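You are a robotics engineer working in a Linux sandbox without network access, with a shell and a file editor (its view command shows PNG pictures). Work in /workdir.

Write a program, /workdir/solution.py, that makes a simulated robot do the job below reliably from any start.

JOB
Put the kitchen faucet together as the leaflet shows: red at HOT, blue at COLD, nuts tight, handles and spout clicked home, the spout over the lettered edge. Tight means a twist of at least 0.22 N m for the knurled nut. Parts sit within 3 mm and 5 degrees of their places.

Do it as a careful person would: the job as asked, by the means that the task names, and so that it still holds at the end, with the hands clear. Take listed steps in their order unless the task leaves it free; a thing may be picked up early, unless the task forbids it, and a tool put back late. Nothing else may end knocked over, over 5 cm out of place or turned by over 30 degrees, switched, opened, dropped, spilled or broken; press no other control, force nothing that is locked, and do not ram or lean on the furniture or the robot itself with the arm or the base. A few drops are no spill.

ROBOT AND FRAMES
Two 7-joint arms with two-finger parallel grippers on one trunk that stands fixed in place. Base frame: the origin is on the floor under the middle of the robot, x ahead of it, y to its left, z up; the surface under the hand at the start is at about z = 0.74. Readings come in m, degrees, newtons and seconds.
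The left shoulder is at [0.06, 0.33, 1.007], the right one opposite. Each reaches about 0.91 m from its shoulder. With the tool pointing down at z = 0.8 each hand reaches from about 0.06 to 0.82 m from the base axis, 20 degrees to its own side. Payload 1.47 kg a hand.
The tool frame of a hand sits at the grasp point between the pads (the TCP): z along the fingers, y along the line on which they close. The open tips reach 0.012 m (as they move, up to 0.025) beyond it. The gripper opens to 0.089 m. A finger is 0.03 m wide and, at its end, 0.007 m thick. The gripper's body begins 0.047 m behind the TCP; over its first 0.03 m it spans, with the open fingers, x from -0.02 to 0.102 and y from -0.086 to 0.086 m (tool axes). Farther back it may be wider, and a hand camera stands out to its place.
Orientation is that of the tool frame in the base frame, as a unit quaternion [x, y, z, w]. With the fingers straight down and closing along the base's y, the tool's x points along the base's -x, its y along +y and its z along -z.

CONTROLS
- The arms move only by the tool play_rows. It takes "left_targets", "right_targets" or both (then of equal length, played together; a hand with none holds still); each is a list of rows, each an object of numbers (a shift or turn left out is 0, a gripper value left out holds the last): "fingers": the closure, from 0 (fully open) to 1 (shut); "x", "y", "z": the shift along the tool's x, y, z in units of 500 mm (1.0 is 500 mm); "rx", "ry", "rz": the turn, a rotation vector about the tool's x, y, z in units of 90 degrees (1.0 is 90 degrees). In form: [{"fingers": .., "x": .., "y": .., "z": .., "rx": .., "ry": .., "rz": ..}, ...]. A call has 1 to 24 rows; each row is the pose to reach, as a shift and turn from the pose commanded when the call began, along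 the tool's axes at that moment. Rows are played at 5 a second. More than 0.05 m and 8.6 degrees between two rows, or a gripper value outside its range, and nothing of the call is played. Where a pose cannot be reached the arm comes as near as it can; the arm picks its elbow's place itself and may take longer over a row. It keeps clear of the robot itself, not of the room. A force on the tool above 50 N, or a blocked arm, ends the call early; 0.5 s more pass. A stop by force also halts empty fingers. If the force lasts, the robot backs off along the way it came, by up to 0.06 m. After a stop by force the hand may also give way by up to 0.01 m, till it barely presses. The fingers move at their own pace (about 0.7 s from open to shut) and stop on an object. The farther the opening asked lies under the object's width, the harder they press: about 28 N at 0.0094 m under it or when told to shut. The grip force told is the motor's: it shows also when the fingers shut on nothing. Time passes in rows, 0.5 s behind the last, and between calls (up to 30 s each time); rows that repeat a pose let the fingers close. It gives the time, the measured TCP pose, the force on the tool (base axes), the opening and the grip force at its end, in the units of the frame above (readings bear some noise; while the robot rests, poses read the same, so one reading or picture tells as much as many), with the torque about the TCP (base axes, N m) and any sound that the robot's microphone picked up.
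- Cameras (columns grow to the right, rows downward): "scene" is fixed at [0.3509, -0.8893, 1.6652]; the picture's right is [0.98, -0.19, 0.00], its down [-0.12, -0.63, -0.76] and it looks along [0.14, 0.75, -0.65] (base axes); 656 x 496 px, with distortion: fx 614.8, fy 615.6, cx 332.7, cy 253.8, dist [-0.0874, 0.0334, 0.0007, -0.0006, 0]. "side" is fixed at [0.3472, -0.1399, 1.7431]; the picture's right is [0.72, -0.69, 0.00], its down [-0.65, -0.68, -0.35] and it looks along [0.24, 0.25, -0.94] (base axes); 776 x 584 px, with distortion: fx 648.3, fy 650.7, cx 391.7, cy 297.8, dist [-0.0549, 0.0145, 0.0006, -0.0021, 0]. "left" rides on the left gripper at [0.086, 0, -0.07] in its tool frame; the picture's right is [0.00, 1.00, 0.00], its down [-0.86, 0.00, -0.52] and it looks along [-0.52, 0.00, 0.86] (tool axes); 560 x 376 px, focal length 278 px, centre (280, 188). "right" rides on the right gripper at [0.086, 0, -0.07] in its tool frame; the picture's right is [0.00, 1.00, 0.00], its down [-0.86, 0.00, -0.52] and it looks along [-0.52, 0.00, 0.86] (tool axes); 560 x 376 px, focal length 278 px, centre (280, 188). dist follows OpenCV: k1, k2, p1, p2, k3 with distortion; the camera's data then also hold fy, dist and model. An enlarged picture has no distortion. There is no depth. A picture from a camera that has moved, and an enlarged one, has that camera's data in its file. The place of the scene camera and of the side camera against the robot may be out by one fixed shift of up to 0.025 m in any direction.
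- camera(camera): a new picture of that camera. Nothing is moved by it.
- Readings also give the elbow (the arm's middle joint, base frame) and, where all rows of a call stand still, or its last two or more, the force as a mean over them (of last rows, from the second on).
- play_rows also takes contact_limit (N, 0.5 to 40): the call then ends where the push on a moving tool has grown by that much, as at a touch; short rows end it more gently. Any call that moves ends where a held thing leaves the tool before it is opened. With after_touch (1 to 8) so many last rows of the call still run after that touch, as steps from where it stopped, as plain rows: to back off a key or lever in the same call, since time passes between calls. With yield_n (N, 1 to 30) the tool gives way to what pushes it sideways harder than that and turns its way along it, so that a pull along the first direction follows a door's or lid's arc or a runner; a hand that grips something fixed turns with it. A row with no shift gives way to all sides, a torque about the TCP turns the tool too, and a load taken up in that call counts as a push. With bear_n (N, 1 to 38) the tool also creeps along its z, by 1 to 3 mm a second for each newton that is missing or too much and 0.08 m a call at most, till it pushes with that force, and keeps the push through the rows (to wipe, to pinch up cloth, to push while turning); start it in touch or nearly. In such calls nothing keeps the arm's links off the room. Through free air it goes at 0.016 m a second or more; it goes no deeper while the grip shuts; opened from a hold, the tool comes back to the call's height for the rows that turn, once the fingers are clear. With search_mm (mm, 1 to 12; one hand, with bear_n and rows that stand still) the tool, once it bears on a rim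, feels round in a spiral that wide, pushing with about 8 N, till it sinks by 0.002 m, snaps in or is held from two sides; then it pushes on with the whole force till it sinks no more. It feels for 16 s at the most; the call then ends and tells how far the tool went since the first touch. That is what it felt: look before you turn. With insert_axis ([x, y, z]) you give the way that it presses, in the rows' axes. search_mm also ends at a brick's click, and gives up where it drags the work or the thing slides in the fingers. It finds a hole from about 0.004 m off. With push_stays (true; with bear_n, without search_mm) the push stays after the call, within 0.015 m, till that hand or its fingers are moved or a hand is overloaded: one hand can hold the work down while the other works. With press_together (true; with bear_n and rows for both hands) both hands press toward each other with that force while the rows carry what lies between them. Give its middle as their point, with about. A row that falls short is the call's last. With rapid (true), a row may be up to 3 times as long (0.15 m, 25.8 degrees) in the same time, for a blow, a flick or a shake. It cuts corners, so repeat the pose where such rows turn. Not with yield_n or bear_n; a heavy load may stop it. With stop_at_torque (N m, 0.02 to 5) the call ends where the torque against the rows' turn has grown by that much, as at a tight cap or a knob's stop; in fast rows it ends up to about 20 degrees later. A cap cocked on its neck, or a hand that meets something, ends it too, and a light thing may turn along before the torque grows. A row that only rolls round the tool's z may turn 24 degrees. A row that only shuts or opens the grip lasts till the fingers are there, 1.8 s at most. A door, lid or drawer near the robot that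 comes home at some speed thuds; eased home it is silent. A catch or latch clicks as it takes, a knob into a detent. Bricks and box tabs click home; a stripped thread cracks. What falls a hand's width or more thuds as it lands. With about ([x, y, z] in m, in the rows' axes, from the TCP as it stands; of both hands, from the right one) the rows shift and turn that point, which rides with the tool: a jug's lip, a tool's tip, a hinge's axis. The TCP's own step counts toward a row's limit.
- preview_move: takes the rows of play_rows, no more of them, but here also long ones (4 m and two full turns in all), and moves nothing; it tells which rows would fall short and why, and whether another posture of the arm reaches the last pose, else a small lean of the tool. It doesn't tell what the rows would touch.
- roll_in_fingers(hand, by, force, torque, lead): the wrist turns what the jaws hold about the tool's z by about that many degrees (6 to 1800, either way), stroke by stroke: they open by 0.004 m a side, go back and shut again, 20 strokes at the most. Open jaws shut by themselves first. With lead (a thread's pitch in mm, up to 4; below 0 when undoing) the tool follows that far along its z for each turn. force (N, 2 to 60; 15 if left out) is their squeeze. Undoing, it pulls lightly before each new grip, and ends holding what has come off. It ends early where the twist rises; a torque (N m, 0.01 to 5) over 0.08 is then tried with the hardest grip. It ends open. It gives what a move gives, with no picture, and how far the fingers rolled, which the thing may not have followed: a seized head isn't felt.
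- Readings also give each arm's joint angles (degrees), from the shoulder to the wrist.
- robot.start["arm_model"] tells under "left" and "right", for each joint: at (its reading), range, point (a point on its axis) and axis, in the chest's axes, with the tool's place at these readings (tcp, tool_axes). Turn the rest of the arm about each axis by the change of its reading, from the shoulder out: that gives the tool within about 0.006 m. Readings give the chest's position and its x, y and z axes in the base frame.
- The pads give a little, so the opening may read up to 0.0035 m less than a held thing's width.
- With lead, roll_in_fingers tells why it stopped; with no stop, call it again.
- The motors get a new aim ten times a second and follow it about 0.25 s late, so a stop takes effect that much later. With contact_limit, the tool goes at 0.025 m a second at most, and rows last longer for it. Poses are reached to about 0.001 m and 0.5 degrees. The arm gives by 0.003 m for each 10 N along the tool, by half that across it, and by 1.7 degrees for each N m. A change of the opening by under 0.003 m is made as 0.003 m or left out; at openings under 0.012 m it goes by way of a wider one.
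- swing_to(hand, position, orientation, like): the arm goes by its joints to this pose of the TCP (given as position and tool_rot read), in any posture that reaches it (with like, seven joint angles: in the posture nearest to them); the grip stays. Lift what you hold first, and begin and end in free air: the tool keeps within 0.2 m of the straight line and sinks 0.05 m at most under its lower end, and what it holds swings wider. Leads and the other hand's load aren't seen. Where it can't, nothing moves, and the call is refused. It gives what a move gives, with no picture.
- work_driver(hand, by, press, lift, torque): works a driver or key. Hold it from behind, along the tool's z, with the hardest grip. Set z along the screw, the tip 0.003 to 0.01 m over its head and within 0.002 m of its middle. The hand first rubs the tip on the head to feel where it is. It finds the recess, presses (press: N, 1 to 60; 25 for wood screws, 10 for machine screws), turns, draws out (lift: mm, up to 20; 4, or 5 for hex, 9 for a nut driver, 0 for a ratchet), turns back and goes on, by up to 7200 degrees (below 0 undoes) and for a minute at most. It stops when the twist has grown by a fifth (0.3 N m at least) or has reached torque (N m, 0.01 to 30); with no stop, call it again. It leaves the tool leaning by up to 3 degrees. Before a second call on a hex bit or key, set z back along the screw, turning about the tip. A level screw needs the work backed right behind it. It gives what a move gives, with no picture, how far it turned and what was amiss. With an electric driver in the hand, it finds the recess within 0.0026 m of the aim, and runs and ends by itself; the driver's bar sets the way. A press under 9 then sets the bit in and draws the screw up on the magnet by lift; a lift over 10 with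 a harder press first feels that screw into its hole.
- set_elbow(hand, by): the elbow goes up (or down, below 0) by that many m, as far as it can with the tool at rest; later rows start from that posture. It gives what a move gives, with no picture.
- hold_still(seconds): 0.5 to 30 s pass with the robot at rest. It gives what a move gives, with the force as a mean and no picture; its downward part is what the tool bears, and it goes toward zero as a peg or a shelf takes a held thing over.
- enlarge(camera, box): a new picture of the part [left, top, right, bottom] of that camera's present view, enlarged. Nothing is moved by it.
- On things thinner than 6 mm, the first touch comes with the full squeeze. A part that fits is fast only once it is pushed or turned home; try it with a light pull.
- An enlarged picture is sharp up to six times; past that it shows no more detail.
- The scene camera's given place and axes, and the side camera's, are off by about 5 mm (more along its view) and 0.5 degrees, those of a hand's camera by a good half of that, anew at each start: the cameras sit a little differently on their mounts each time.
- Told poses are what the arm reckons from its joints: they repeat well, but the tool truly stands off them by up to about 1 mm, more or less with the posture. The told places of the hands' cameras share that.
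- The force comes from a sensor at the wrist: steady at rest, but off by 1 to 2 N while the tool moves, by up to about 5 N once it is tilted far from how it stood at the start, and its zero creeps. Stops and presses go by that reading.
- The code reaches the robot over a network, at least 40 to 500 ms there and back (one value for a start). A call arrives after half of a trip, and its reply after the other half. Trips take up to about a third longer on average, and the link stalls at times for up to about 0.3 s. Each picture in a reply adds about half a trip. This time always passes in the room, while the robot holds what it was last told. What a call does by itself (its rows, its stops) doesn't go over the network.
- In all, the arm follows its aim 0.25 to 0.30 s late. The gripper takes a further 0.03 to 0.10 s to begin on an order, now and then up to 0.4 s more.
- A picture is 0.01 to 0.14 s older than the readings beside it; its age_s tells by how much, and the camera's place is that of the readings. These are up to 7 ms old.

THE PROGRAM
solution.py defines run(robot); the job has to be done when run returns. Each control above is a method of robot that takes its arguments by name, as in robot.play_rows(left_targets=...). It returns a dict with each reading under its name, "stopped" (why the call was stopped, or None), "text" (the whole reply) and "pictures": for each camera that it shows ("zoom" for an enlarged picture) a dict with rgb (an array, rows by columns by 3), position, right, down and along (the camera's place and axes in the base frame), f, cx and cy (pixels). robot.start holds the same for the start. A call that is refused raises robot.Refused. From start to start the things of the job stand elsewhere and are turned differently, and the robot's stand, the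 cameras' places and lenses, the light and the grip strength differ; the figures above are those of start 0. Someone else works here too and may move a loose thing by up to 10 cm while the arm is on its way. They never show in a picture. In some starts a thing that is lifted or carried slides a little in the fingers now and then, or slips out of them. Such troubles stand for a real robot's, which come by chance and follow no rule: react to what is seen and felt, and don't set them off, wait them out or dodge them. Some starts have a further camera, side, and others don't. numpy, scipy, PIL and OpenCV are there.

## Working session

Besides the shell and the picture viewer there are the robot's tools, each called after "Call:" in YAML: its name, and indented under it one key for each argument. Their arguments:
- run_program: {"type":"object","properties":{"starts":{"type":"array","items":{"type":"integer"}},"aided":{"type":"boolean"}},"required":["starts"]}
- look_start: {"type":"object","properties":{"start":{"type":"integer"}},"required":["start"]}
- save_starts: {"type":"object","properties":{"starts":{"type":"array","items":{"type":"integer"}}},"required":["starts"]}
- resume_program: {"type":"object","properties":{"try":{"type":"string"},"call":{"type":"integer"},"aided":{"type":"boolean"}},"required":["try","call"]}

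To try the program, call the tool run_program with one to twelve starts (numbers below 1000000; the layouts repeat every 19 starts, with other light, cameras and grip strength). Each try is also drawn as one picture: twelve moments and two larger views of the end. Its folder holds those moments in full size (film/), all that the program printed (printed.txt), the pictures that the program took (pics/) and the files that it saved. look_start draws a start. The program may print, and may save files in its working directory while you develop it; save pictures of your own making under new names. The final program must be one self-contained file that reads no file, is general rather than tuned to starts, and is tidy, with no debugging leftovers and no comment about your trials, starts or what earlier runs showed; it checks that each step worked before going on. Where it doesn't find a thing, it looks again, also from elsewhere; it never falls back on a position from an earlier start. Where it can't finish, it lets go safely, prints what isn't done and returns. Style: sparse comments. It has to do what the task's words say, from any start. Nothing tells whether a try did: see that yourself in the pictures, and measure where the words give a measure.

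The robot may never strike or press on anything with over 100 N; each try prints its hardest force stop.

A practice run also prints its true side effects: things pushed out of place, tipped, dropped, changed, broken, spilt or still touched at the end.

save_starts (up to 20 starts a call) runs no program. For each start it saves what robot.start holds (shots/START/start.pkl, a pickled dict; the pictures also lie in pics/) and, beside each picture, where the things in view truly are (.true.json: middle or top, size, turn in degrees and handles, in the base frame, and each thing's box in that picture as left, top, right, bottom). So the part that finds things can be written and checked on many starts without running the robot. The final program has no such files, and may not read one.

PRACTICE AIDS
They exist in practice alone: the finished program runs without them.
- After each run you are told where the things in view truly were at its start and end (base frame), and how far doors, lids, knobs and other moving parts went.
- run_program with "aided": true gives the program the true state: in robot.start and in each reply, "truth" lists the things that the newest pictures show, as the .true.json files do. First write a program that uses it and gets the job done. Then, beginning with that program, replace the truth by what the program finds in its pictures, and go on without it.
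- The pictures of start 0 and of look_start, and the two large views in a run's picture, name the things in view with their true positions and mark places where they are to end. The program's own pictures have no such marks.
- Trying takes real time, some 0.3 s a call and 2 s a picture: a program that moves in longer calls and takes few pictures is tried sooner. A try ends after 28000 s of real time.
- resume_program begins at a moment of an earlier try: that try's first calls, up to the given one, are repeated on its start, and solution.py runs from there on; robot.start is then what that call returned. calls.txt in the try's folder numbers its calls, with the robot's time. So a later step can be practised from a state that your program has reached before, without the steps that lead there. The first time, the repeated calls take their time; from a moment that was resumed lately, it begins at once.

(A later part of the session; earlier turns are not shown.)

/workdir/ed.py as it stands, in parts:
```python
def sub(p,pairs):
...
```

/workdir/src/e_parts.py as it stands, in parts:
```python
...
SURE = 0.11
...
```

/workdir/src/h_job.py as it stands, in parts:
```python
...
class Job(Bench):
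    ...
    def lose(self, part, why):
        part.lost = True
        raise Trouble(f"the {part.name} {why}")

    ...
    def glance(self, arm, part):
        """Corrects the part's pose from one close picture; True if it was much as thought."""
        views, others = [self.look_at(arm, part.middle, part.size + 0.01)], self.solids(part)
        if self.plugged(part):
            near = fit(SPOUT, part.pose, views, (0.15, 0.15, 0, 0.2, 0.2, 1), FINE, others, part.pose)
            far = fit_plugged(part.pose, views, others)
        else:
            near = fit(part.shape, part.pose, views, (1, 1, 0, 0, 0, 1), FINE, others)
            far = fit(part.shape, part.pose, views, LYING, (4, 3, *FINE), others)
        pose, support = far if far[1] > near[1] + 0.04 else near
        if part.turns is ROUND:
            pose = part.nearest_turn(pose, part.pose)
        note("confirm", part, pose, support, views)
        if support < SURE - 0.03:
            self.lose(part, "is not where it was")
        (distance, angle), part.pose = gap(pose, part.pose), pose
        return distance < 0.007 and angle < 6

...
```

```bash
cd /workdir && cat src/e_parts.py src/f_bench.py
```

```text
# ---------------------------------------------------------------- parts

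ROUND = range(0, 360, 15)
LOW_GRIPS = [((0, 0, 42), (0, 0, 66), 18, ROUND, 0)]


class Part:
    """A loose part and where it is or, if it is lost, where it was last.

    Its seat is given in the body's frame. It comes straight down from `lift` above, turned by one
    of `turns`, and slides freely to `tight` above. A grip is the two ends of a line of contact,
    the width there, the turns of the jaws about that line and a cost. Leans are the ways in which
    it can rest on the table.
    """

    def __init__(self, name, shape, seat, lift, tight, turns, grips, leans, colour=None):
        self.name, self.shape, self.turns, self.grips, self.colour = name, shape, turns, grips, colour
        self.seat, self.lift, self.tight = frame(np.array(seat) * MM), lift * MM, tight * MM
        self.leans = leans
        self.size = float(np.linalg.norm(shape.high - shape.low)) / 2
        self.pose, self.lost, self.fast, self.done = None, True, False, False
        self.failed = []

    @property
    def middle(self):
        return carry(self.pose, self.shape.middle)

    def nearest_turn(self, goal, pose):
        """The goal, turned about its axis as the part's symmetry allows, to lie nearest the pose."""
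        if self.turns is ROUND:
            return frame(goal[:3, 3], aligning(pose[:3, 2], goal[:3, 2]) @ pose[:3, :3])
        return min((goal @ spun(EZ * angle) for angle in self.turns), key=lambda each: gap(each, pose)[1])


def make_parts():
    """The parts in the order in which they go on."""
    sides = (("hot", SPAN, RED), ("cold", -SPAN, BLUE))
    standing, flipped, sideways = np.eye(3), turn(EX * 180), turn(EX * 90)
    plate_grips = [((0, y - 20, 8), (0, y + 20, 8), 54, (0, 180), abs(y) / 20) for y in (-20, 0, 20)]
    stem_grips = [((0, 0, 33), (0, 0, 55), 10, ROUND, 0), ((0, 0, 8), (0, 0, 27), 20, ROUND, 3)]
    cross_grips = [((0, 0, 21), (0, 0, 29), 43.5, range(45, 360, 90), 0),
                   ((0, 0, 21), (0, 0, 29), 56, range(0, 360, 90), 2)]
    tube_grips = [((0, 0, z - 14), (0, 0, z + 14), 18, ROUND, abs(z - 110) / 50) for z in (58, 75, 92, 107, 122)]
    tube_grips += [(on_bend(a - 14), on_bend(a + 14), 19, ROUND, 0.6 + a / 120) for a in range(15, 170, 25)]
    handle_leans = [standing] + [turn(EX * a) @ turn(EZ * b) for a in (74, 168) for b in range(45, 360, 90)]
    return [
        Part("deck plate", PLATE, (0, 0, SLAB_TOP), 52, 0, (0, 180), plate_grips, [standing, turn(EY * 90), flipped]),
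        *(Part(f"{side} cartridge", cartridge_shape(colour), (0, y, 62), 38, 24, ROUND, stem_grips,
               [standing, turn(EX * 81.6)], colour) for side, y, colour in sides),
        *(Part(f"{side} nut", NUT, (0, y, 77), 49, 6, ROUND, [((0, 0, 2), (0, 0, 18), 42, ROUND, 0)],
               [standing, sideways, flipped]) for side, y, _ in sides),
        *(Part(f"{side} handle", handle_shape(colour), (0, y, 100), 27, 1, range(0, 360, 90), cross_grips,
               handle_leans, colour) for side, y, colour in sides),
        Part("collar", COLLAR, (0, 0, 66), 34, 0, ROUND, [((0, 0, 3), (0, 0, 22), 40.8, ROUND, 0)],
             [standing, sideways]),
        Part("spout", SPOUT, (0, 0, 62), 38, 1, (0,), tube_grips, [turn(EX * 94), turn(EX * -94)])]


# ---------------------------------------------------------------- finding

SURE = 0.11


def upright(pose, height):
    return frame([*pose[:2, 3], height], aligning(pose[:3, 2], EZ) @ pose[:3, :3])


def resting(shape, rotation, place):
    """The pose with that rotation whose lowest point lies at the height of the place."""
    middle = rotation @ shape.middle
    return frame(place - [middle[0], middle[1], (shape.skin @ rotation[2]).min()], rotation)


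def find_body(views, low, high):
    evidence = Evidence(views, low, high, 0.008)
    proposals = each_with_each(yaws(range(0, 360, 6)), floor_grid(low, high, 0.012))
    return evidence.search(BODY, *proposals, (6, 6, 0, 0, 0, 3), 1)[0]


def find_leaflet(points, solids):
    """The leaning plane on which most of the unexplained features lie, as a solid."""
    points = points[(points[:, 2] > TABLE + 0.01) & (distance_to(solids, points) > 0.01)]
    best = points[:0]
    for _ in range(300 if len(points) > 40 else 0):
        a, b, c = RANDOM.choice(points, 3, replace=False)
        normal = unit(np.cross(b - a, c - a))
        close = points[abs((points - a) @ normal) < 2 * MM]
        if 0 < abs(normal[2]) < 0.9 and len(close) > len(best):
            best = close
    if len(best) < 40:
        return []
    centre = best.mean(0)
    normal = np.linalg.svd(best - centre, full_matrices=False)[2][2]
    normal *= np.sign(normal[2])
    across = unit(np.cross(EZ, normal))
    up = np.cross(normal, across)
    pose = frame(centre - up * (centre[2] - TABLE) / up[2], np.stack([across, up, normal], axis=1))
    left, right = np.percentile((best - centre) @ across, [0.5, 99.5]) / MM
    return [(Shape([Block((left - 35, 0, -150), (right + 35, 330, 4))]), pose)]


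def find_cloth(views, low, high):
    """Wide things of a colour that is not wood's, as balls on the table."""
    cells = floor_grid(low, high, 0.015) + 0.02 * EZ
    seen, coloured = np.zeros((2, len(cells)))
    for view in views:
        mask = coloured_areas(view)[1]
        seen += view.shows(cells)
        coloured += view.shows(cells) * sample(mask, view.project(cells)[0] / 4, cv2.INTER_NEAREST)
    cells = cells[(seen > 1) & (coloured > 0.75 * seen)]
    return Balls(np.c_[cells, np.full(len(cells), 0.018)])


def propose_spout(evidence):
    """Poses that start from the brass plug, then poses that start from the bend."""
    rotations = Rotation.random(30000, 0).as_matrix()
    for spot in evidence.brass_spots(4):
        yield from evidence.search(SPOUT, rotations, spot - rotations @ (0.014 * EZ), (4,) * 6, 3)
    places, directions = evidence.strands(15000)
    places, directions = np.vstack([places, places]), np.vstack([directions, -directions])
    across = unit(np.cross(directions, EZ + 0.01 * EX))
    bases = np.stack([directions, across, np.cross(directions, across)], axis=2)
    rotations = np.concatenate([bases @ turn(EX * angle) for angle in ROUND])
    places = np.tile(places, (len(ROUND), 1)) - rotations @ on_bend(90) * MM
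    lowest = (places[:, 2:] + rotations[:, 2] @ np.vstack([0.01 * EZ, SPINE[::4]]).T).min(1) - TABLE
    likely = (lowest > -0.015) & (lowest < 0.08)
    yield from evidence.search(SPOUT, rotations[likely], places[likely], (5, 5, 5, 6, 6, 6), 10)


def propose(part, evidence, fallen):
    """Poses worth a closer fit: upright on the table, or any that a fall may have left."""
    shape, long = part.shape, part.shape is PLATE
    spins = yaws(range(0, 180, 4) if long else (0,) if part.turns is ROUND else (0, 30, 60))
    floor = floor_grid(evidence.low, evidence.high, 0.006 if long else 0.003)
    floor = floor[evidence.busy[evidence.cell(floor + shape.middle)[0]] > (0.01 if long else 0.03)]
    poses = evidence.search(shape, *each_with_each(spins, floor), (2, 4 if long else 2, 0, 0, 0, 2 if long else 10), 5)
    rests = np.array([resting(shape, lean, np.zeros(3)) for lean in part.leans])
    for raised in (0, 1) if fallen else ():
        count = 150000
        rest = RANDOM.integers(len(rests), size=count)
        angles = np.c_[RANDOM.normal(size=(count, 2)) * 10 * raised, RANDOM.uniform(0, 360, count)]
        spins = Rotation.from_euler("xyz", angles, degrees=True).as_matrix()
        places = RANDOM.choice(floor, count) + raised * RANDOM.uniform(0, 0.1, (count, 1)) * EZ
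        places += np.einsum("nij,nj->ni", spins, rests[rest, :3, 3])
        poses += evidence.search(shape, spins @ rests[rest, :3, :3], places, (2, 2, 2, 6, 6, 6), 6)
    return poses


def fit_spout(pose, views, others):
    """A free fit from several starts, as a tube's edges repeat."""
    best = fit(SPOUT, pose, views, (20,) * 6, (5, 4, 3, *FINE), others)
    if best[1] > 0.07:
        for step in (*np.eye(3), *-np.eye(3)):
            best = best_of([best, fit(SPOUT, best[0] @ frame(step * 8 * MM), views, (20,) * 6, (4, 3, *FINE), others)])
    return best


def find_spout(views, low, high, solids):
    for pose in propose_spout(Evidence(views, low, (*high[:2], TABLE + 0.27), 0.007, solids)):
        pose, support = fit_spout(pose, views, solids)
        if support > SURE + 0.04:
            return pose
    return None


def is_vacant(part, pose, solids):
    """Whether the pose is not that of another part, nor sunk in anything."""
    middle = carry(pose, part.shape.middle)
    taken = any(np.linalg.norm(middle - carry(at, shape.middle)) < 0.012 for shape, at in solids
                if shape not in (SPOUT, PLATE) and at[2, 3] < TABLE + 0.03)
    return not taken and (distance_to(solids, carry(pose, part.shape.skin)) < -1.5 * MM).mean() < 0.1


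def find_parts(parts, views, low, high, solids, fallen=False):
    """Gives each of the parts the pose that the pictures support best, if there is one."""
    small, solids, found = [part for part in parts if part.shape is not SPOUT], list(solids), []
    if small:
        evidence = Evidence(views, low, (*high[:2], TABLE + (0.15 if fallen else 0.06)), 0.003, solids)
    for part in small:
        for pose in propose(part, evidence, fallen):
            pose, support = (fit(part.shape, pose, views, LYING, others=solids) if pose[2, 2] > 0.99999
                             else fit_placed(part, [pose], views, solids, 0))
            if support > SURE and has_colour(part, pose, views):
                found.append((support, part, on_table(part, pose)))
    for support, part, pose in sorted(found, key=lambda entry: -entry[0]):
        if part.lost and is_vacant(part, pose, solids):
            part.pose, part.lost = pose, False
            solids.append((part.shape, pose))
    for part in parts:
        pose = None if part in small else find_spout(views, low, high, solids)
        if pose is not None:
            part.pose, part.lost = pose, False


def fit_swivel(pose, views, others, span=18):
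    """Fits how the spout is turned about its shank."""
    return best_of(fit(CROOK, pose @ spun(EZ * yaw), views, (0.1, 0.1, 0.2, 0.05, 0.05, 20), (3, *FINE), others, pose)
                   for yaw in range(-span, span + 1, 6))


def fit_plugged(pose, views, others):
    """Fits the spout where its plug is held: first its turn, then the little that it may lean."""
    pose = fit_swivel(pose, views, others)[0]
    return fit(SPOUT, pose, views, (0.15, 0.15, 0.3, 0.2, 0.2, 9), FINE[1:], others, pose)


def fit_held(part, hand, views, others):
    """Fits a part that the jaws hold: it can hardly shift toward either of them."""
    def refit(pose, *spreads):
        return fit(part.shape, pose, views, (0.8, 0.4, 0.8, 2, 3, 2), spreads, others, hand)

    plain = fit(part.shape, part.pose, views, (9, 9, 9, 0, 0, 0), (3, *FINE), others)
    free = best_of([refit(plain[0], *FINE[1:]), refit(part.pose, 4, 3, *FINE)])
    if part.shape is SPOUT or max(free[1], plain[1]) < SURE + 0.06:
        free = best_of([free] + [refit(hand @ spun(angle * axis) @ inverse(hand) @ part.pose, 3, *FINE)
                                 for axis in np.eye(3) for angle in (-7, 7)])
    if part.shape is SPOUT:
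        return refit(fit_swivel(free[0], views, others)[0], *FINE[1:])
    return free if free[1] > plain[1] + 0.025 else plain


def fit_placed(part, poses, views, others, margin=0.07):
    """Fits a part from the poses; their tilt is kept unless another one is better by the margin."""
    kept = best_of(fit(part.shape, pose, views, (2, 2, 2, 0, 0, 9), (3, *FINE), others) for pose in poses)
    tilted = best_of(fit(part.shape, pose, views, LOOSE, spreads, others)
                     for pose, spreads in ((kept[0], FINE[1:]), (poses[0], (4, 3, *FINE))))
    return tilted if tilted[1] > kept[1] + margin else kept


def on_table(part, pose):
    """A pose that is all but upright on the table, made exact."""
    if pose[2, 2] > 0.998 and abs(pose[2, 3] - TABLE) < 0.003 and part.shape is not SPOUT:
        return upright(pose, TABLE)
    return pose


def has_colour(part, pose, views):
    if part.colour is None or pose[2, 2] < 0.5 and part.turns is not ROUND:
        return True
    shares = tint(part.shape, pose, views)
    return shares[part.colour] > max(0.15, 2 * shares[1 - part.colour])


# ---------------------------------------------------------------- the bench

# The camera's place from the middle of the work (ahead, outward, up) with the hand's yaw and pitch.
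SURVEY = [(-0.14, 0.22, 0.33, 18, -3), (-0.22, 0.04, 0.35, 25, -8), (-0.06, 0.05, 0.35, 105, -12),
          (0.06, 0.12, 0.34, 165, -22), (0.06, 0.28, 0.30, 220, -18), (-0.08, 0.34, 0.32, 285, 0)]
WORKSPACE = np.array([0.35, -0.45, TABLE]), np.array([0.95, 0.45, TABLE + 0.1])


def room(balls, solids, table=True):
    """The least clearance of the balls; it is exact up to 0.02 m."""
    clear = (distance_to(solids, balls[:, :3], balls[:, 3] + 0.02) - balls[:, 3]).min()
    return min(clear, (balls[:, 2] - balls[:, 3]).min() - TABLE) if table else clear


def skin_balls(shape, pose):
    points = carry(pose, shape.skin[::max(1, len(shape.skin) // 200)])
    return np.c_[points, np.zeros(len(points))]


class Bench:
    """The two arms and what is known of the table: where things are and how to get round them."""

    def __init__(self, robot):
        self.robot, self.readings = robot, dict(robot.start)
        self.arms = [Arm(robot, self.readings, name) for name in SIDES]
        self.parts = make_parts()
        self.body = self.holder = self.rack = self.known_table = None
        self.fixed, self.cloth = [], Balls(np.zeros((0, 4)))

    def other(self, arm):
        return self.arms[arm is self.arms[0]]

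    def solids(self, *without):
        return self.fixed + [(part.shape, part.pose) for part in self.parts if not (part.lost or part in without)]

    def obstacles(self, *without):
        """The solids, the cloth, and the space in which a lost part may be."""
        unsure = [(Shape([Block((-220, -220, 0), (220, 220, 100 + 1.3 * part.size / MM))]),
                   frame([*part.middle[:2], TABLE])) for part in self.parts if part.lost and part.pose is not None]
        return self.solids(*without) + unsure + [(self.cloth, np.eye(4))]

    def route(self, arm, goal, width):
        """Postures to go through, as low as a clear way allows."""
        start, end = arm.read("joint angles"), arm.solve(goal)
        if end is None:
            raise Trouble(f"the {arm.name} hand cannot reach where it should go")
        obstacles = self.obstacles(arm.load) + [(Balls(self.other(arm).balls()), np.eye(4))]

        def clearance(joints):
            pose = arm.forward(joints)[0]
            balls = [hand_balls(pose, width), arm.link_balls(joints)]
            if arm.load:
                balls.append(skin_balls(arm.load.shape, pose @ arm.held))
            return room(np.vstack(balls), obstacles), pose[:3, 3]

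        ends = [clearance(start), clearance(end)]

        def is_clear(joints):
            clear, place = clearance(joints)
            return clear > min(0.014, *(at - 0.003 + 0.15 * np.linalg.norm(place - there) for at, there in ends))

        def ways():
            yield []
            for rise in (0, 0.03, 0.06, 0.1, 0.15):
                height = max(arm.aim[2, 3], goal[2, 3]) + rise
                above = [arm.solve(arm.within_reach(shifted(pose, (height - pose[2, 3]) * EZ)))
                         for pose in (arm.aim, goal) if height - pose[2, 3] > 0.005]
                if all(joints is not None for joints in above):
                    yield above
            for _ in range(60):
                above = [arm.solve(arm.within_reach(shifted(backed(pose, RANDOM.uniform(0, 0.08)),
                                                            RANDOM.uniform((-0.08, -0.04, 0), (0.02, 0.04, 0.15)))))
                         for pose in (arm.aim, goal)]
                if all(joints is not None for joints in above):
                    middle = np.mean(above, axis=0) + RANDOM.normal(size=7) * (12, 12, 0, 12, 12, 12, 0)
                    yield [above[0], middle, above[1]]

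        for way in ways():
            if all(map(is_clear, arm.sweep([start, *way, end], 0.018))):
                return [start, *way, end]
        raise Trouble(f"no clear way for the {arm.name} hand")

    def travel(self, arm, goal, width=None):
        """Goes through free air, slowly at both ends; the jaws go to the width on the way, if one is given."""
        postures = arm.sweep(self.route(arm, goal, max(arm.width, width or 0)), 0.005)
        index, poses = -1, []
        while index < len(postures) - 1:
            index += int(np.clip(2 + min(index, len(postures) - index) / 4, 2, 6 if arm.load else 7))
            poses.append(arm.forward(postures[min(index, len(postures) - 1)])[0])
        stopped = arm.follow(poses, width)
        note("travel", arm.name, len(poses), arm.read("joint angles"), arm.solve(goal), gap(arm.pose, goal)[0] / MM)
        if stopped:
            raise Blocked(f"the {arm.name} hand was stopped on its way")
        if gap(arm.pose, goal)[0] > 0.008 or gap(arm.pose, goal)[1] > 3:
            raise Trouble(f"the {arm.name} hand fell short")

    def parked(self, arm):
        return frame((0.3, arm.side * 0.47, 1.05), hand_axes(arm.side * 120))

    def park(self, arm):
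        if gap(arm.pose, self.parked(arm))[0] > 0.02:
            self.travel(arm, self.parked(arm), 0)

    def view(self, arm, picture):
        view = View(picture, arm.name, arm.mount)
        view.hide(np.vstack([hand_balls(arm.pose, arm.width), self.other(arm).balls()]))
        return view

    def enlarged(self, arm, left, top, scale):
        box = [float(value) for value in (left, top, left + 560 * scale, top + 376 * scale)]
        return arm.call("enlarge", camera=arm.name, box=box)["pictures"]["zoom"]

    def look_wide(self, arm):
        """The hand camera's whole view at twice its size."""
        tiles = [[self.enlarged(arm, left, top, 0.5) for left in (0, 280)] for top in (0, 188)]
        rgb = np.vstack([np.hstack([tile["rgb"] for tile in row]) for row in tiles])
        return self.view(arm, {**tiles[0][0], "rgb": rgb})

    def look_at(self, arm, point, radius):
        x, y, depth = carry(inverse(arm.pose @ CAMERA), point)
        scale = float(np.clip(278 * radius / max(depth, 0.01) / 188, 1 / 6, 1))
        corner = 278 * np.array([x, y]) / max(depth, 0.01) + np.array([280, 188]) * (1 - scale)
        return self.view(arm, self.enlarged(arm, *np.clip(corner, 0, np.array([560, 376]) * (1 - scale)), scale))

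    def take_vantage(self, arm, points, radius, seen_from, part, slant):
        """Brings a camera where it sees the points of a part well, from another side than before."""
        other, middle = [(Balls(self.other(arm).balls()), np.eye(4))], np.mean(points, axis=0)
        options = []
        for yaw, off, farther in product(range(0, 360, 15), (-25, -12, 0, 12), (0, 0.07, 0.15, 0.25)):
            rotation = hand_axes(yaw, slant + off - 22)
            eye = middle - (0.14 + min(1.2 * radius, 0.16) + farther) * hand_axes(yaw, slant + off)[:, 2]
            pose = frame(eye - rotation @ CAMERA[:3, 3], rotation)
            if np.linalg.norm(backed(pose, 0.247)[:3, 3] - arm.shoulder) < 0.715:
                sights = np.vstack([np.linspace(point + 0.03 * unit(eye - point), eye, 16) for point in points])
                hidden = distance_to(self.solids(part) + other, sights).reshape(-1, 16).min(1) < 0.008
                alike = max([abs(unit(eye - middle) @ unit(before - middle)) for before in seen_from], default=0)
                if alike < 0.95 and not hidden.all():
                    options.append((3 * (alike ** 2 + hidden.sum()) + 4 * farther + abs(off) / 40
                                    + gap(pose, arm.pose)[0], pose))
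        obstacles, tries = self.obstacles() + other, 0
        for _, pose in sorted(options, key=lambda option: option[0]):
            joints = arm.solve(pose, 0.01)
            if joints is None or tries == 4:
                continue
            if room(np.vstack([hand_balls(pose, 0), arm.link_balls(joints)]) + (0, 0, 0, 0.025), obstacles) > 0.015:
                try:
                    self.travel(arm, pose, 0)
                    return True
                except Trouble:
                    tries += 1
        return False

    def overlook(self, centre):
        views = []
        for arm in self.arms:
            self.park(self.other(arm))
            for ahead, outward, up, yaw, pitch in SURVEY:
                eye = np.array([centre[0] + ahead, centre[1] + arm.side * outward, TABLE + up])
                rotation = hand_axes(heading(eye - arm.shoulder) + arm.side * yaw, pitch)
                try:
                    self.travel(arm, arm.within_reach(frame(eye - rotation @ CAMERA[:3, 3], rotation)), 0)
                except Trouble:
                    continue
                views.append(self.look_wide(arm))
        return views

    def region(self):
        centre = self.body[:3, 3]
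        return np.array([WORKSPACE[0][0], centre[1] - 0.44, TABLE]), centre + (0.27, 0.44, 0)

    def survey(self):
        """Finds the body, calibrates the hand cameras on the way, and then finds everything else."""
        centre = find_body([self.view(arm, self.readings["pictures"][arm.name]) for arm in self.arms],
                           *WORKSPACE)[:3, 3]
        for arm in self.arms:
            if gap(arm.pose, self.parked(arm))[0] > 0.02:
                arm.swing(self.parked(arm))
        for _ in range(3):
            views = self.overlook(np.clip(centre, (0.55, -0.25, 0), (0.75, 0.25, 1)))
            mounts, points = calibrate(views)
            for view in views:
                view.set_mount(mounts[view.hand])
            body, support = fit(BODY, find_body(views, *WORKSPACE), views, LYING, (5, 4, 3, *FINE))
            if support > SURE and np.linalg.norm(body[:3, 3] - centre) < 0.08:
                break
            centre = body[:3, 3] if support > SURE else RANDOM.uniform(*WORKSPACE)
        if support < SURE:
            raise Trouble("the faucet body was not found")
        mounts = refit_mounts(mounts, body, views)
        for each in self.arms:
            each.mount = mounts[each.name]
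        for view in views:
            view.set_mount(mounts[view.hand])
        self.body = fit(BODY, body, views, LYING)[0]
        self.holder, self.rack = (fit(shape, self.body @ frame(at), views, LYING, (4, 3, *FINE))[0]
                                  for shape, at in ((HOLDER, (0.05, -0.225, 0)), (RACK, (0, 0.225, 0))))
        self.fixed = [(BODY, self.body), (HOLDER, self.holder), (RACK, self.rack)]
        self.fixed += find_leaflet(points, self.fixed)
        low, high = self.region()
        self.cloth = find_cloth(views, low, high)
        find_parts(self.parts, views, low, high, self.fixed)
        self.map_table()
        return True

    def map_table(self):
        """The table surely reaches as far as the things that lie on it."""
        points = np.vstack([carry(pose, shape.skin) for shape, pose in self.solids()] + [self.cloth.balls[:, :3]])
        self.known_table = ConvexHull(points[abs(points[:, 2] - TABLE - 0.015) < 0.02, :2]).equations

    def find(self, part):
        """Looks for a lost part near where it was last, and then all over the table."""
        if part.pose is not None:
            near, span, views = np.array([*part.middle[:2], TABLE + 0.03]), 0.16 + part.size, []
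            arm = min(self.arms, key=lambda arm: np.linalg.norm(arm.shoulder - near))
            self.park(self.other(arm))
            while len(views) < 4 and self.take_vantage(arm, [near], span, [view.eye for view in views], part, 25):
                views.append(self.look_wide(arm))
            note("search", part, part.pose, 0.0, views)
            if views and not self.found_in_place(part, views):
                find_parts([part], views, near - (span, span, 0.03), near + span, self.solids(), fallen=True)
        for shift in (0, 0.06):
            if part.lost:
                views = self.overlook(self.body[:3, 3] + RANDOM.uniform(-shift, shift, 3))
                note("overlook", part, part.pose, 0.0, views)
                find_parts([part], views, *self.region(), self.solids(), fallen=True)
        if part.lost:
            raise Hopeless(f"the {part.name} is nowhere to be seen")
        note("found", part, part.pose, 0.0, [])

    def found_in_place(self, part, views):
        """Tries the places where a part is likeliest: where it was, on the table below, and on its seat."""
        seat, others = part.nearest_turn(self.body @ part.seat, part.pose), self.solids()
        if part.shape is SPOUT:
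            fits = [fit_spout(part.pose, views, others)]
            fits += [fit_plugged(frame(at[:3, 3], upright(part.pose, 0)[:3, :3]), views, others)
                     for at in (seat, self.holder) if gap(at, part.pose)[0] < 0.06]
        else:
            starts = [part.pose, upright(part.pose, TABLE), seat, shifted(seat, part.tight * EZ)]
            fits = [fit_placed(part, [start], views, others, 0.05) for start in starts]
        pose, support = best_of(fits)
        note("in place", part, pose, support, [])
        if support > SURE + 0.08 and has_colour(part, pose, views) and is_vacant(part, pose, others):
            part.pose, part.lost = on_table(part, pose), False
        return not part.lost

    def register(self, view, landmark):
        """Shifts a view so that it shows a fixture where that is known to be."""
        shape, pose = landmark
        others = [(part.shape, part.pose) for part in self.parts if not (part.lost or part.done)]
        seen, support = fit(shape, pose, [view], (3, 3, 0, 0, 0, 0), others=others, pivot=view.pose)
        note("register", view.hand, (seen - pose)[:3, 3] / MM, support)
        if support > 0.07 and gap(seen, pose)[0] < 0.005:
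            view.set_mount(inverse(view.told) @ shifted(view.pose, pose[:3, 3] - seen[:3, 3]))
        return view
```

```bash
cd /workdir && cat src/g_plan.py devnote.py x_swivel.py build.sh ed.py; free -m; nproc
```

```text
# ---------------------------------------------------------------- grasps

# How much wider than the part the jaws open, the clearance and the spare reach asked, and the cost.
MARGINS = [(0.022, 0.006, 0.012, 0.0), (0.012, 0.003, 0.004, 0.8), (0.007, 0.0012, 0.001, 2.0)]
APPROACH = 0.065

Grasp = namedtuple("Grasp", "arm pinch width opening way_out goal")


def pinches(grips):
    """All ways to close the jaws on a part: the hand's poses in its frame, widths and costs."""
    poses, widths, costs = [], [], []
    for a, b, width, turns, cost in grips:
        a, b = np.array(a) * MM, np.array(b) * MM
        line = np.linspace(-0.5, 0.5, 12)[:, None] * np.linalg.norm(b - a) * EZ
        spins = np.array([frame((a + b) / 2, aligning(EZ, b - a) @ turn(EZ * (angle - 90))) for angle in turns])
        for tilt, depth, aside in product((-8, 8, *range(0, 360, 15)), (2, 5, 8, 11, 15), (0, -8, 8)):
            tips = spun(EY * (180 + tilt)) @ frame((aside * MM, 0, depth * MM))
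            x, _, z = carry(inverse(tips), line).T / MM
            contact = np.mean(np.clip(-z / 7, 0, 1) * np.clip((15.5 - abs(x)) / 3, 0, 1))
            if contact > 0.28:
                poses.append(spins @ backed(tips, tip_reach(width * MM)))
                widths += [width * MM] * len(spins)
                costs += [cost + 1.5 * (1 - contact) + abs(aside) / 25 + depth / 100] * len(spins)
    return np.concatenate(poses), np.array(widths), np.array(costs)


def level_shifts(lengths):
    return [turn(EZ * angle) @ EX * length * MM for length in lengths for angle in range(0, 360, 15)]


def slides_freely(shape, pose, steps, solids):
    before = np.minimum(distance_to(solids, carry(pose, shape.skin)), MM)
    return all((distance_to(solids, carry(shifted(pose, step), shape.skin)) > before - 1.5 * MM).all()
               for step in steps)


def way_out(shape, pose, solids):
    """The shortest level shift after which a part can be lifted straight up."""
    in_a_hole = distance_to(solids, carry(pose, shape.skin)).min() < -7 * MM
    for shift in [] if in_a_hole else [np.zeros(3), *level_shifts((6, 12, 20, 30, 45))]:
        rises = [shift + EZ * rise * MM for rise in (3, 6, 10, 15, 22, 30, 40, 55)]
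        if slides_freely(shape, pose, [*np.linspace(0, shift, 6)[1:], *rises], solids):
            return shift
    return np.zeros(3)


def reaches(arm, stops, spare, obstacles):
    """Whether the arm gets to all the poses in much the same posture."""
    postures = []
    for stop in stops:
        postures.append(arm.solve(stop, spare))
        if postures[-1] is None:
            return False
    return np.ptp(postures, axis=0).max() < 45 and room(arm.link_balls(postures[0]), obstacles) > 0.015


def plan_grasp(bench, part, pose, goals, margins=MARGINS, steepest=68, grips=None):
    """The best grasp that takes the part from the pose to one of the goals, or None."""
    obstacles = bench.obstacles(part)
    shift = way_out(part.shape, pose, bench.solids(part))
    poses, widths, costs = pinches(grips or part.grips)
    tilts = np.degrees(np.arccos(np.clip(-poses[:, :3, 2] @ np.array([pose, *goals])[:, 2, :3].T, -1, 1)))
    goal_tilts, tilts = tilts[:, 1:], np.array([tilts[:, 0], tilts[:, 1:].min(1)])
    costs = costs + ((tilts / 45) ** 2 + tilts / 40).sum(0)
    for failed in part.failed:
        costs += 1.5 * (np.linalg.norm(poses[:, :3, 3] - failed[:3, 3], axis=1) < 0.02) * (
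            np.einsum("nij,ij->n", poses[:, :3, :3], failed[:3, :3]) > 2.7)
    hands = pose @ poses
    tips = hands[:, 2, 3] + hands[:, 2, 2] * [tip_reach(width) for width in widths] - TABLE
    tips -= 0.0155 * abs(hands[:, 2, 0]) + (widths / 2 + 0.01) * abs(hands[:, 2, 1])
    usable = np.flatnonzero((tilts.max(0) < steepest) & (tips > 2.4 * MM))
    options = sorted((costs[k] + margin[3] + 0.6 * np.linalg.norm(hands[k, :3, 3] - arm.shoulder), k, m, a)
                     for k in usable for m, margin in enumerate(margins) for a, arm in enumerate(bench.arms)
                     if np.linalg.norm(hands[k, :3, 3] - 0.247 * hands[k, :3, 2] - arm.shoulder) < 0.725)
    order = np.argsort([gap(goal, pose)[1] * (len(part.turns) > 1) for goal in goals], kind="stable")

    @lru_cache(maxsize=None)
    def pick_room(k, m):
        closed = hand_balls(hands[k], widths[k] + 0.004)
        if room(closed, [(part.shape, pose)], False) < 0.5 * MM or room(closed, []) < 1.5 * MM:
            return -1
        opened = [hand_balls(backed(hands[k], by), widths[k] + margins[m][0]) for by in (0, 0.02, 0.04, APPROACH)]
        clear = min(room(closed, obstacles, False), room(opened[0], obstacles, False))
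        if clear < margins[m][1] or room(np.vstack(opened), [(part.shape, pose)], False) < MM:
            return -1
        lifted = [hand_balls(shifted(hands[k], shift + rise * EZ), widths[k]) for rise in (0, 0.02, 0.04)]
        return min(clear, room(np.vstack(opened[1:] + lifted), obstacles, False))

    @lru_cache(maxsize=None)
    def can_place(rounded, width, m, a):
        hand = np.array(rounded).reshape(4, 4)
        stops = (hand, shifted(hand, part.lift * EZ), backed(hand, 0.04))
        if not reaches(bench.arms[a], stops, margins[m][2], obstacles):
            return False
        balls = [hand_balls(shifted(hand, rise * EZ), width) for rise in (0, part.lift / 2, part.lift)]
        balls += [hand_balls(backed(hand, by), width + margins[m][0]) for by in (0, 0.02, 0.04)]
        return room(np.vstack(balls), obstacles) > margins[m][1] / 4 + MM

    for _, k, m, a in options[:15000]:
        arm, hand = bench.arms[a], hands[k]
        stops = (hand, backed(hand, APPROACH), shifted(hand, shift + 0.04 * EZ))
        if pick_room(k, m) < margins[m][1] or not reaches(arm, stops, margins[m][2], obstacles):
            continue
        for g in order[goal_tilts[k, order] < min(tilts[1, k] + 10, steepest)]:
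            if can_place(tuple((goals[g] @ poses[k]).round(5).ravel()), widths[k], m, a):
                return Grasp(arm, poses[k], widths[k], min(widths[k] + margins[m][0], OPEN), shift, goals[g])
    return None


def turned(goal, turns):
    return [goal @ spun(EZ * angle) for angle in turns]


def holder_goals(bench):
    """The spout upright in its holder, the bend clear of the faucet."""
    goals = turned(frame(bench.holder[:3, 3], bench.body[:3, :3]), sorted(range(0, 181, 15), key=lambda angle: abs(angle - 35)))
    others = [solid for solid in bench.obstacles(bench.parts[-1]) if solid[0] is not HOLDER]
    return [goal for goal in goals if room(skin_balls(SPOUT, goal), others, False) > 0.012]


def free_rests(bench, part, least):
    """For each way in which the part can lie, the roomiest place near the robot; the best first."""
    spots, rests = floor_grid(*bench.region(), 0.015), []
    for lean in part.leans:
        for yaw in (0,) if lean[2, 2] > 0.999 and part.turns is ROUND else range(0, 360, 30):
            pose = resting(part.shape, turn(EZ * yaw) @ lean, np.zeros(3))
            skin = carry(pose, part.shape.skin[::max(1, len(part.shape.skin) // 40)])
            beyond = (spots[:, None, :2] + skin[:, :2]) @ bench.known_table[:, :2].T + bench.known_table[:, 2]
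            inside = spots[beyond.max((1, 2)) < 0.015]
            clear = distance_to(bench.obstacles(part), (inside[:, None] + skin).reshape(-1, 3), 0.05)
            clear = clear.reshape(len(inside), len(skin)).min(1)
            worth = np.minimum(clear, 0.045) - 0.05 * np.linalg.norm(inside - (0.52, 0, TABLE), axis=1)
            if len(inside) and clear[worth.argmax()] > least:
                rests.append((worth.max(), shifted(pose, inside[worth.argmax()])))
    return [pose for _, pose in sorted(rests, key=lambda rest: -rest[0])]


def plan_by_stages(bench, part, goals, least):
    """A grasp that lays the part down so that a second one gets it to a goal, or None."""
    for steepest, rest in product((50, 68), free_rests(bench, part, least)):
        if angle_between(rest[2, :3], part.pose[2, :3]) < 130 or part.shape is not SPOUT:
            if plan_grasp(bench, part, rest, goals, MARGINS[:2], steepest):
                grasp = plan_grasp(bench, part, part.pose, turned(rest, part.turns))
                if grasp:
                    return grasp
    return None


def plan_drag(bench, plate, goals):
    """How to draw the plate into the open by a corner of the shut fingers in its middle hole.

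    Returns the arm, the hand's pose in the plate's frame and the shift, or None.
    """
    obstacles, hooks = bench.obstacles(plate), []
    for roll, pitch, side in product((0, 12, -12), (35, -35, 50, -50), (90, -90)):
        rotation = turn(EY * roll) @ hand_axes(side, pitch)
        corner = np.array([0.015 * np.sign(-rotation[2, 0]), 0, tip_reach(0)])
        hooks.append(frame(0.008 * EZ - rotation @ corner, rotation))
    arms = sorted(bench.arms, key=lambda arm: np.linalg.norm(arm.shoulder - plate.middle))
    for margins in (MARGINS[:1], MARGINS[:2]):
        for shift in level_shifts((12, 20, 28, 36, 50)):
            pose = shifted(plate.pose, shift)
            if abs(unit(shift) @ pose[:3, 0]) < 0.7 or not slides_freely(
                    PLATE, plate.pose, np.linspace(0, 1.15 * shift, 6)[1:], obstacles):
                continue
            if not plan_grasp(bench, plate, pose, goals, margins, 20):
                continue
            for hook, arm in product(hooks, arms):
                hand = plate.pose @ hook
                stops = [hand, shifted(hand, 1.3 * shift), shifted(hand, 0.04 * EZ)]
                if room(np.vstack([hand_balls(stop, 0) for stop in stops]), obstacles, False) > 0.004 \
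                        and reaches(arm, stops, 0.008, obstacles):
                    return arm, hook, shift
    return None


# dev only: prints notes, compares fits with the truth, keeps the views
import pickle as _pk, time as _tm
np.set_printoptions(precision=2,suppress=True,linewidth=200)
_D=dict(job=None,n=0,truth={})
_F=open('notes.txt','w')
def _p(*a,**k): print(*a,file=_F,flush=True)
_init=Job.__init__
def _i(self,robot):
    _D['job']=self;_init(self,robot)
Job.__init__=_i
_call=Arm.call
def _c(self,control,**k):
    load,self.load=self.load,None
    r=_call(self,control,**k)
    self.load=load
    if r.get('truth'): _D['truth']=r['truth']
    st=r.get('stopped')
    if r.get('heard') or (st and control!='roll_in_fingers'): _p('    [%s %s t=%.0f p=%s] %s | %s'%(self.name,control,r['clock'],self.pose[:3,3]/MM,(st or '').split('; the comm')[0].replace('the force on the tool changed by as much as was asked','touch')[:110],r.get('heard') or ''))
    if load: self.check_hold(st or '')
    return r
Arm.call=_c
def note(*a):
    if len(a)==5 and isinstance(a[1],Part):
        tag,p,pose,su,views=a
        if pose is None: pose=np.eye(4)
        prior=pose if p.pose is None else p.pose
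        key={'hot handle':'red cap','cold handle':'blue cap','hot nut':'nut','cold nut':'nut','spout':'faucet spout'}.get(p.name,p.name)
        c=carry(pose,p.shape.middle);t=[t for t in _D['truth'] if key in t['name']]
        tr=''
        if t:
            t=min(t,key=lambda t:np.linalg.norm(c-t['centre']));tr='| true-fit %s yaw %s tilt %s'%((t['centre']-c)/MM,t.get('yaw'),t.get('tilt'))
        _p('  %s#%d %s s=%.2f d=%s r=%s yaw %.1f tilt %.1f %s'%(tag,_D['n'],p.name,su,(c-carry(prior,p.shape.middle))/MM,turn_of(pose@inverse(prior)),heading(pose[:,0]),angle_between(pose[:3,2],EZ),tr))
        if views:
            J=_D['job'];V=[]
            for v in views:
                w=dict(v.__dict__);w['levels']={};V.append(w)
            _pk.dump(dict(tag=tag,name=p.name,prior=p.pose,pose=pose,views=V,poses=[q.pose for q in J.parts],lost=[q.lost for q in J.parts],fixed=[(x.low,x.high,y) for x,y in J.fixed],done=[q.done for q in J.parts],body=J.body,holder=J.holder,hands=[(x.pose,x.width) for x in J.arms],truth=_D['truth']),open('n%03d.pkl'%_D['n'],'wb'))
            _D['n']+=1
    else:
        _p('  ',*[('%.3f'%x if isinstance(x,float) else x) for x in a])
_work=Job.work
def _w(self):
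    _work(self)
    sp=self.spout
    g=plan_grasp(self,sp,sp.pose,[self.seat(sp)],grips=LOW_GRIPS);arm=g.arm
    self.take_hold(sp,g);post=frame(self.seat(sp)[:3,3])
    for k in range(4):
        arm.move(post@spun(EZ*2.5)@inverse(post)@arm.pose,touch=12);note('SWIVEL',arm.read('force'),arm.read('torque'))
    self.let_go(arm);sp.done=False
    self.review(arm,sp,self.faucet(),stay=True)
    self.persist(self.step,5,sp)
Job.work=_w
#!/bin/bash
# dev build: sources + notes
cat src/*.py devnote.py $1 > solution.py
python -c "import ast;ast.parse(open('solution.py').read())"
def sub(p,pairs):
    s=open(p).read()
    for a,b in pairs:
        if isinstance(a,tuple):
            i=s.index(a[0]);j=s.index(a[1],i) if a[1] else len(s);s=s[:i]+b+s[j:]
        else:
            assert s.count(a)==1,(p,a,s.count(a));s=s.replace(a,b)
    open(p,'w').write(s)
               total        used        free      shared  buff/cache   available
Mem:            3984         315        3726          13         134        3669
Swap:              0           0           0
2
```

```bash
cd /workdir && python - <<'E'
from ed import sub
sub('src/h_job.py',[("""        if support < SURE - 0.03:
            self.lose(part, "is not where it was")""","""        if support < SURE + (-0.03 if part is self.spout else 0.05):
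            self.lose(part, "is not where it was")""")])
E
./build.sh x_swivel.py
```

```text
(no output)
```

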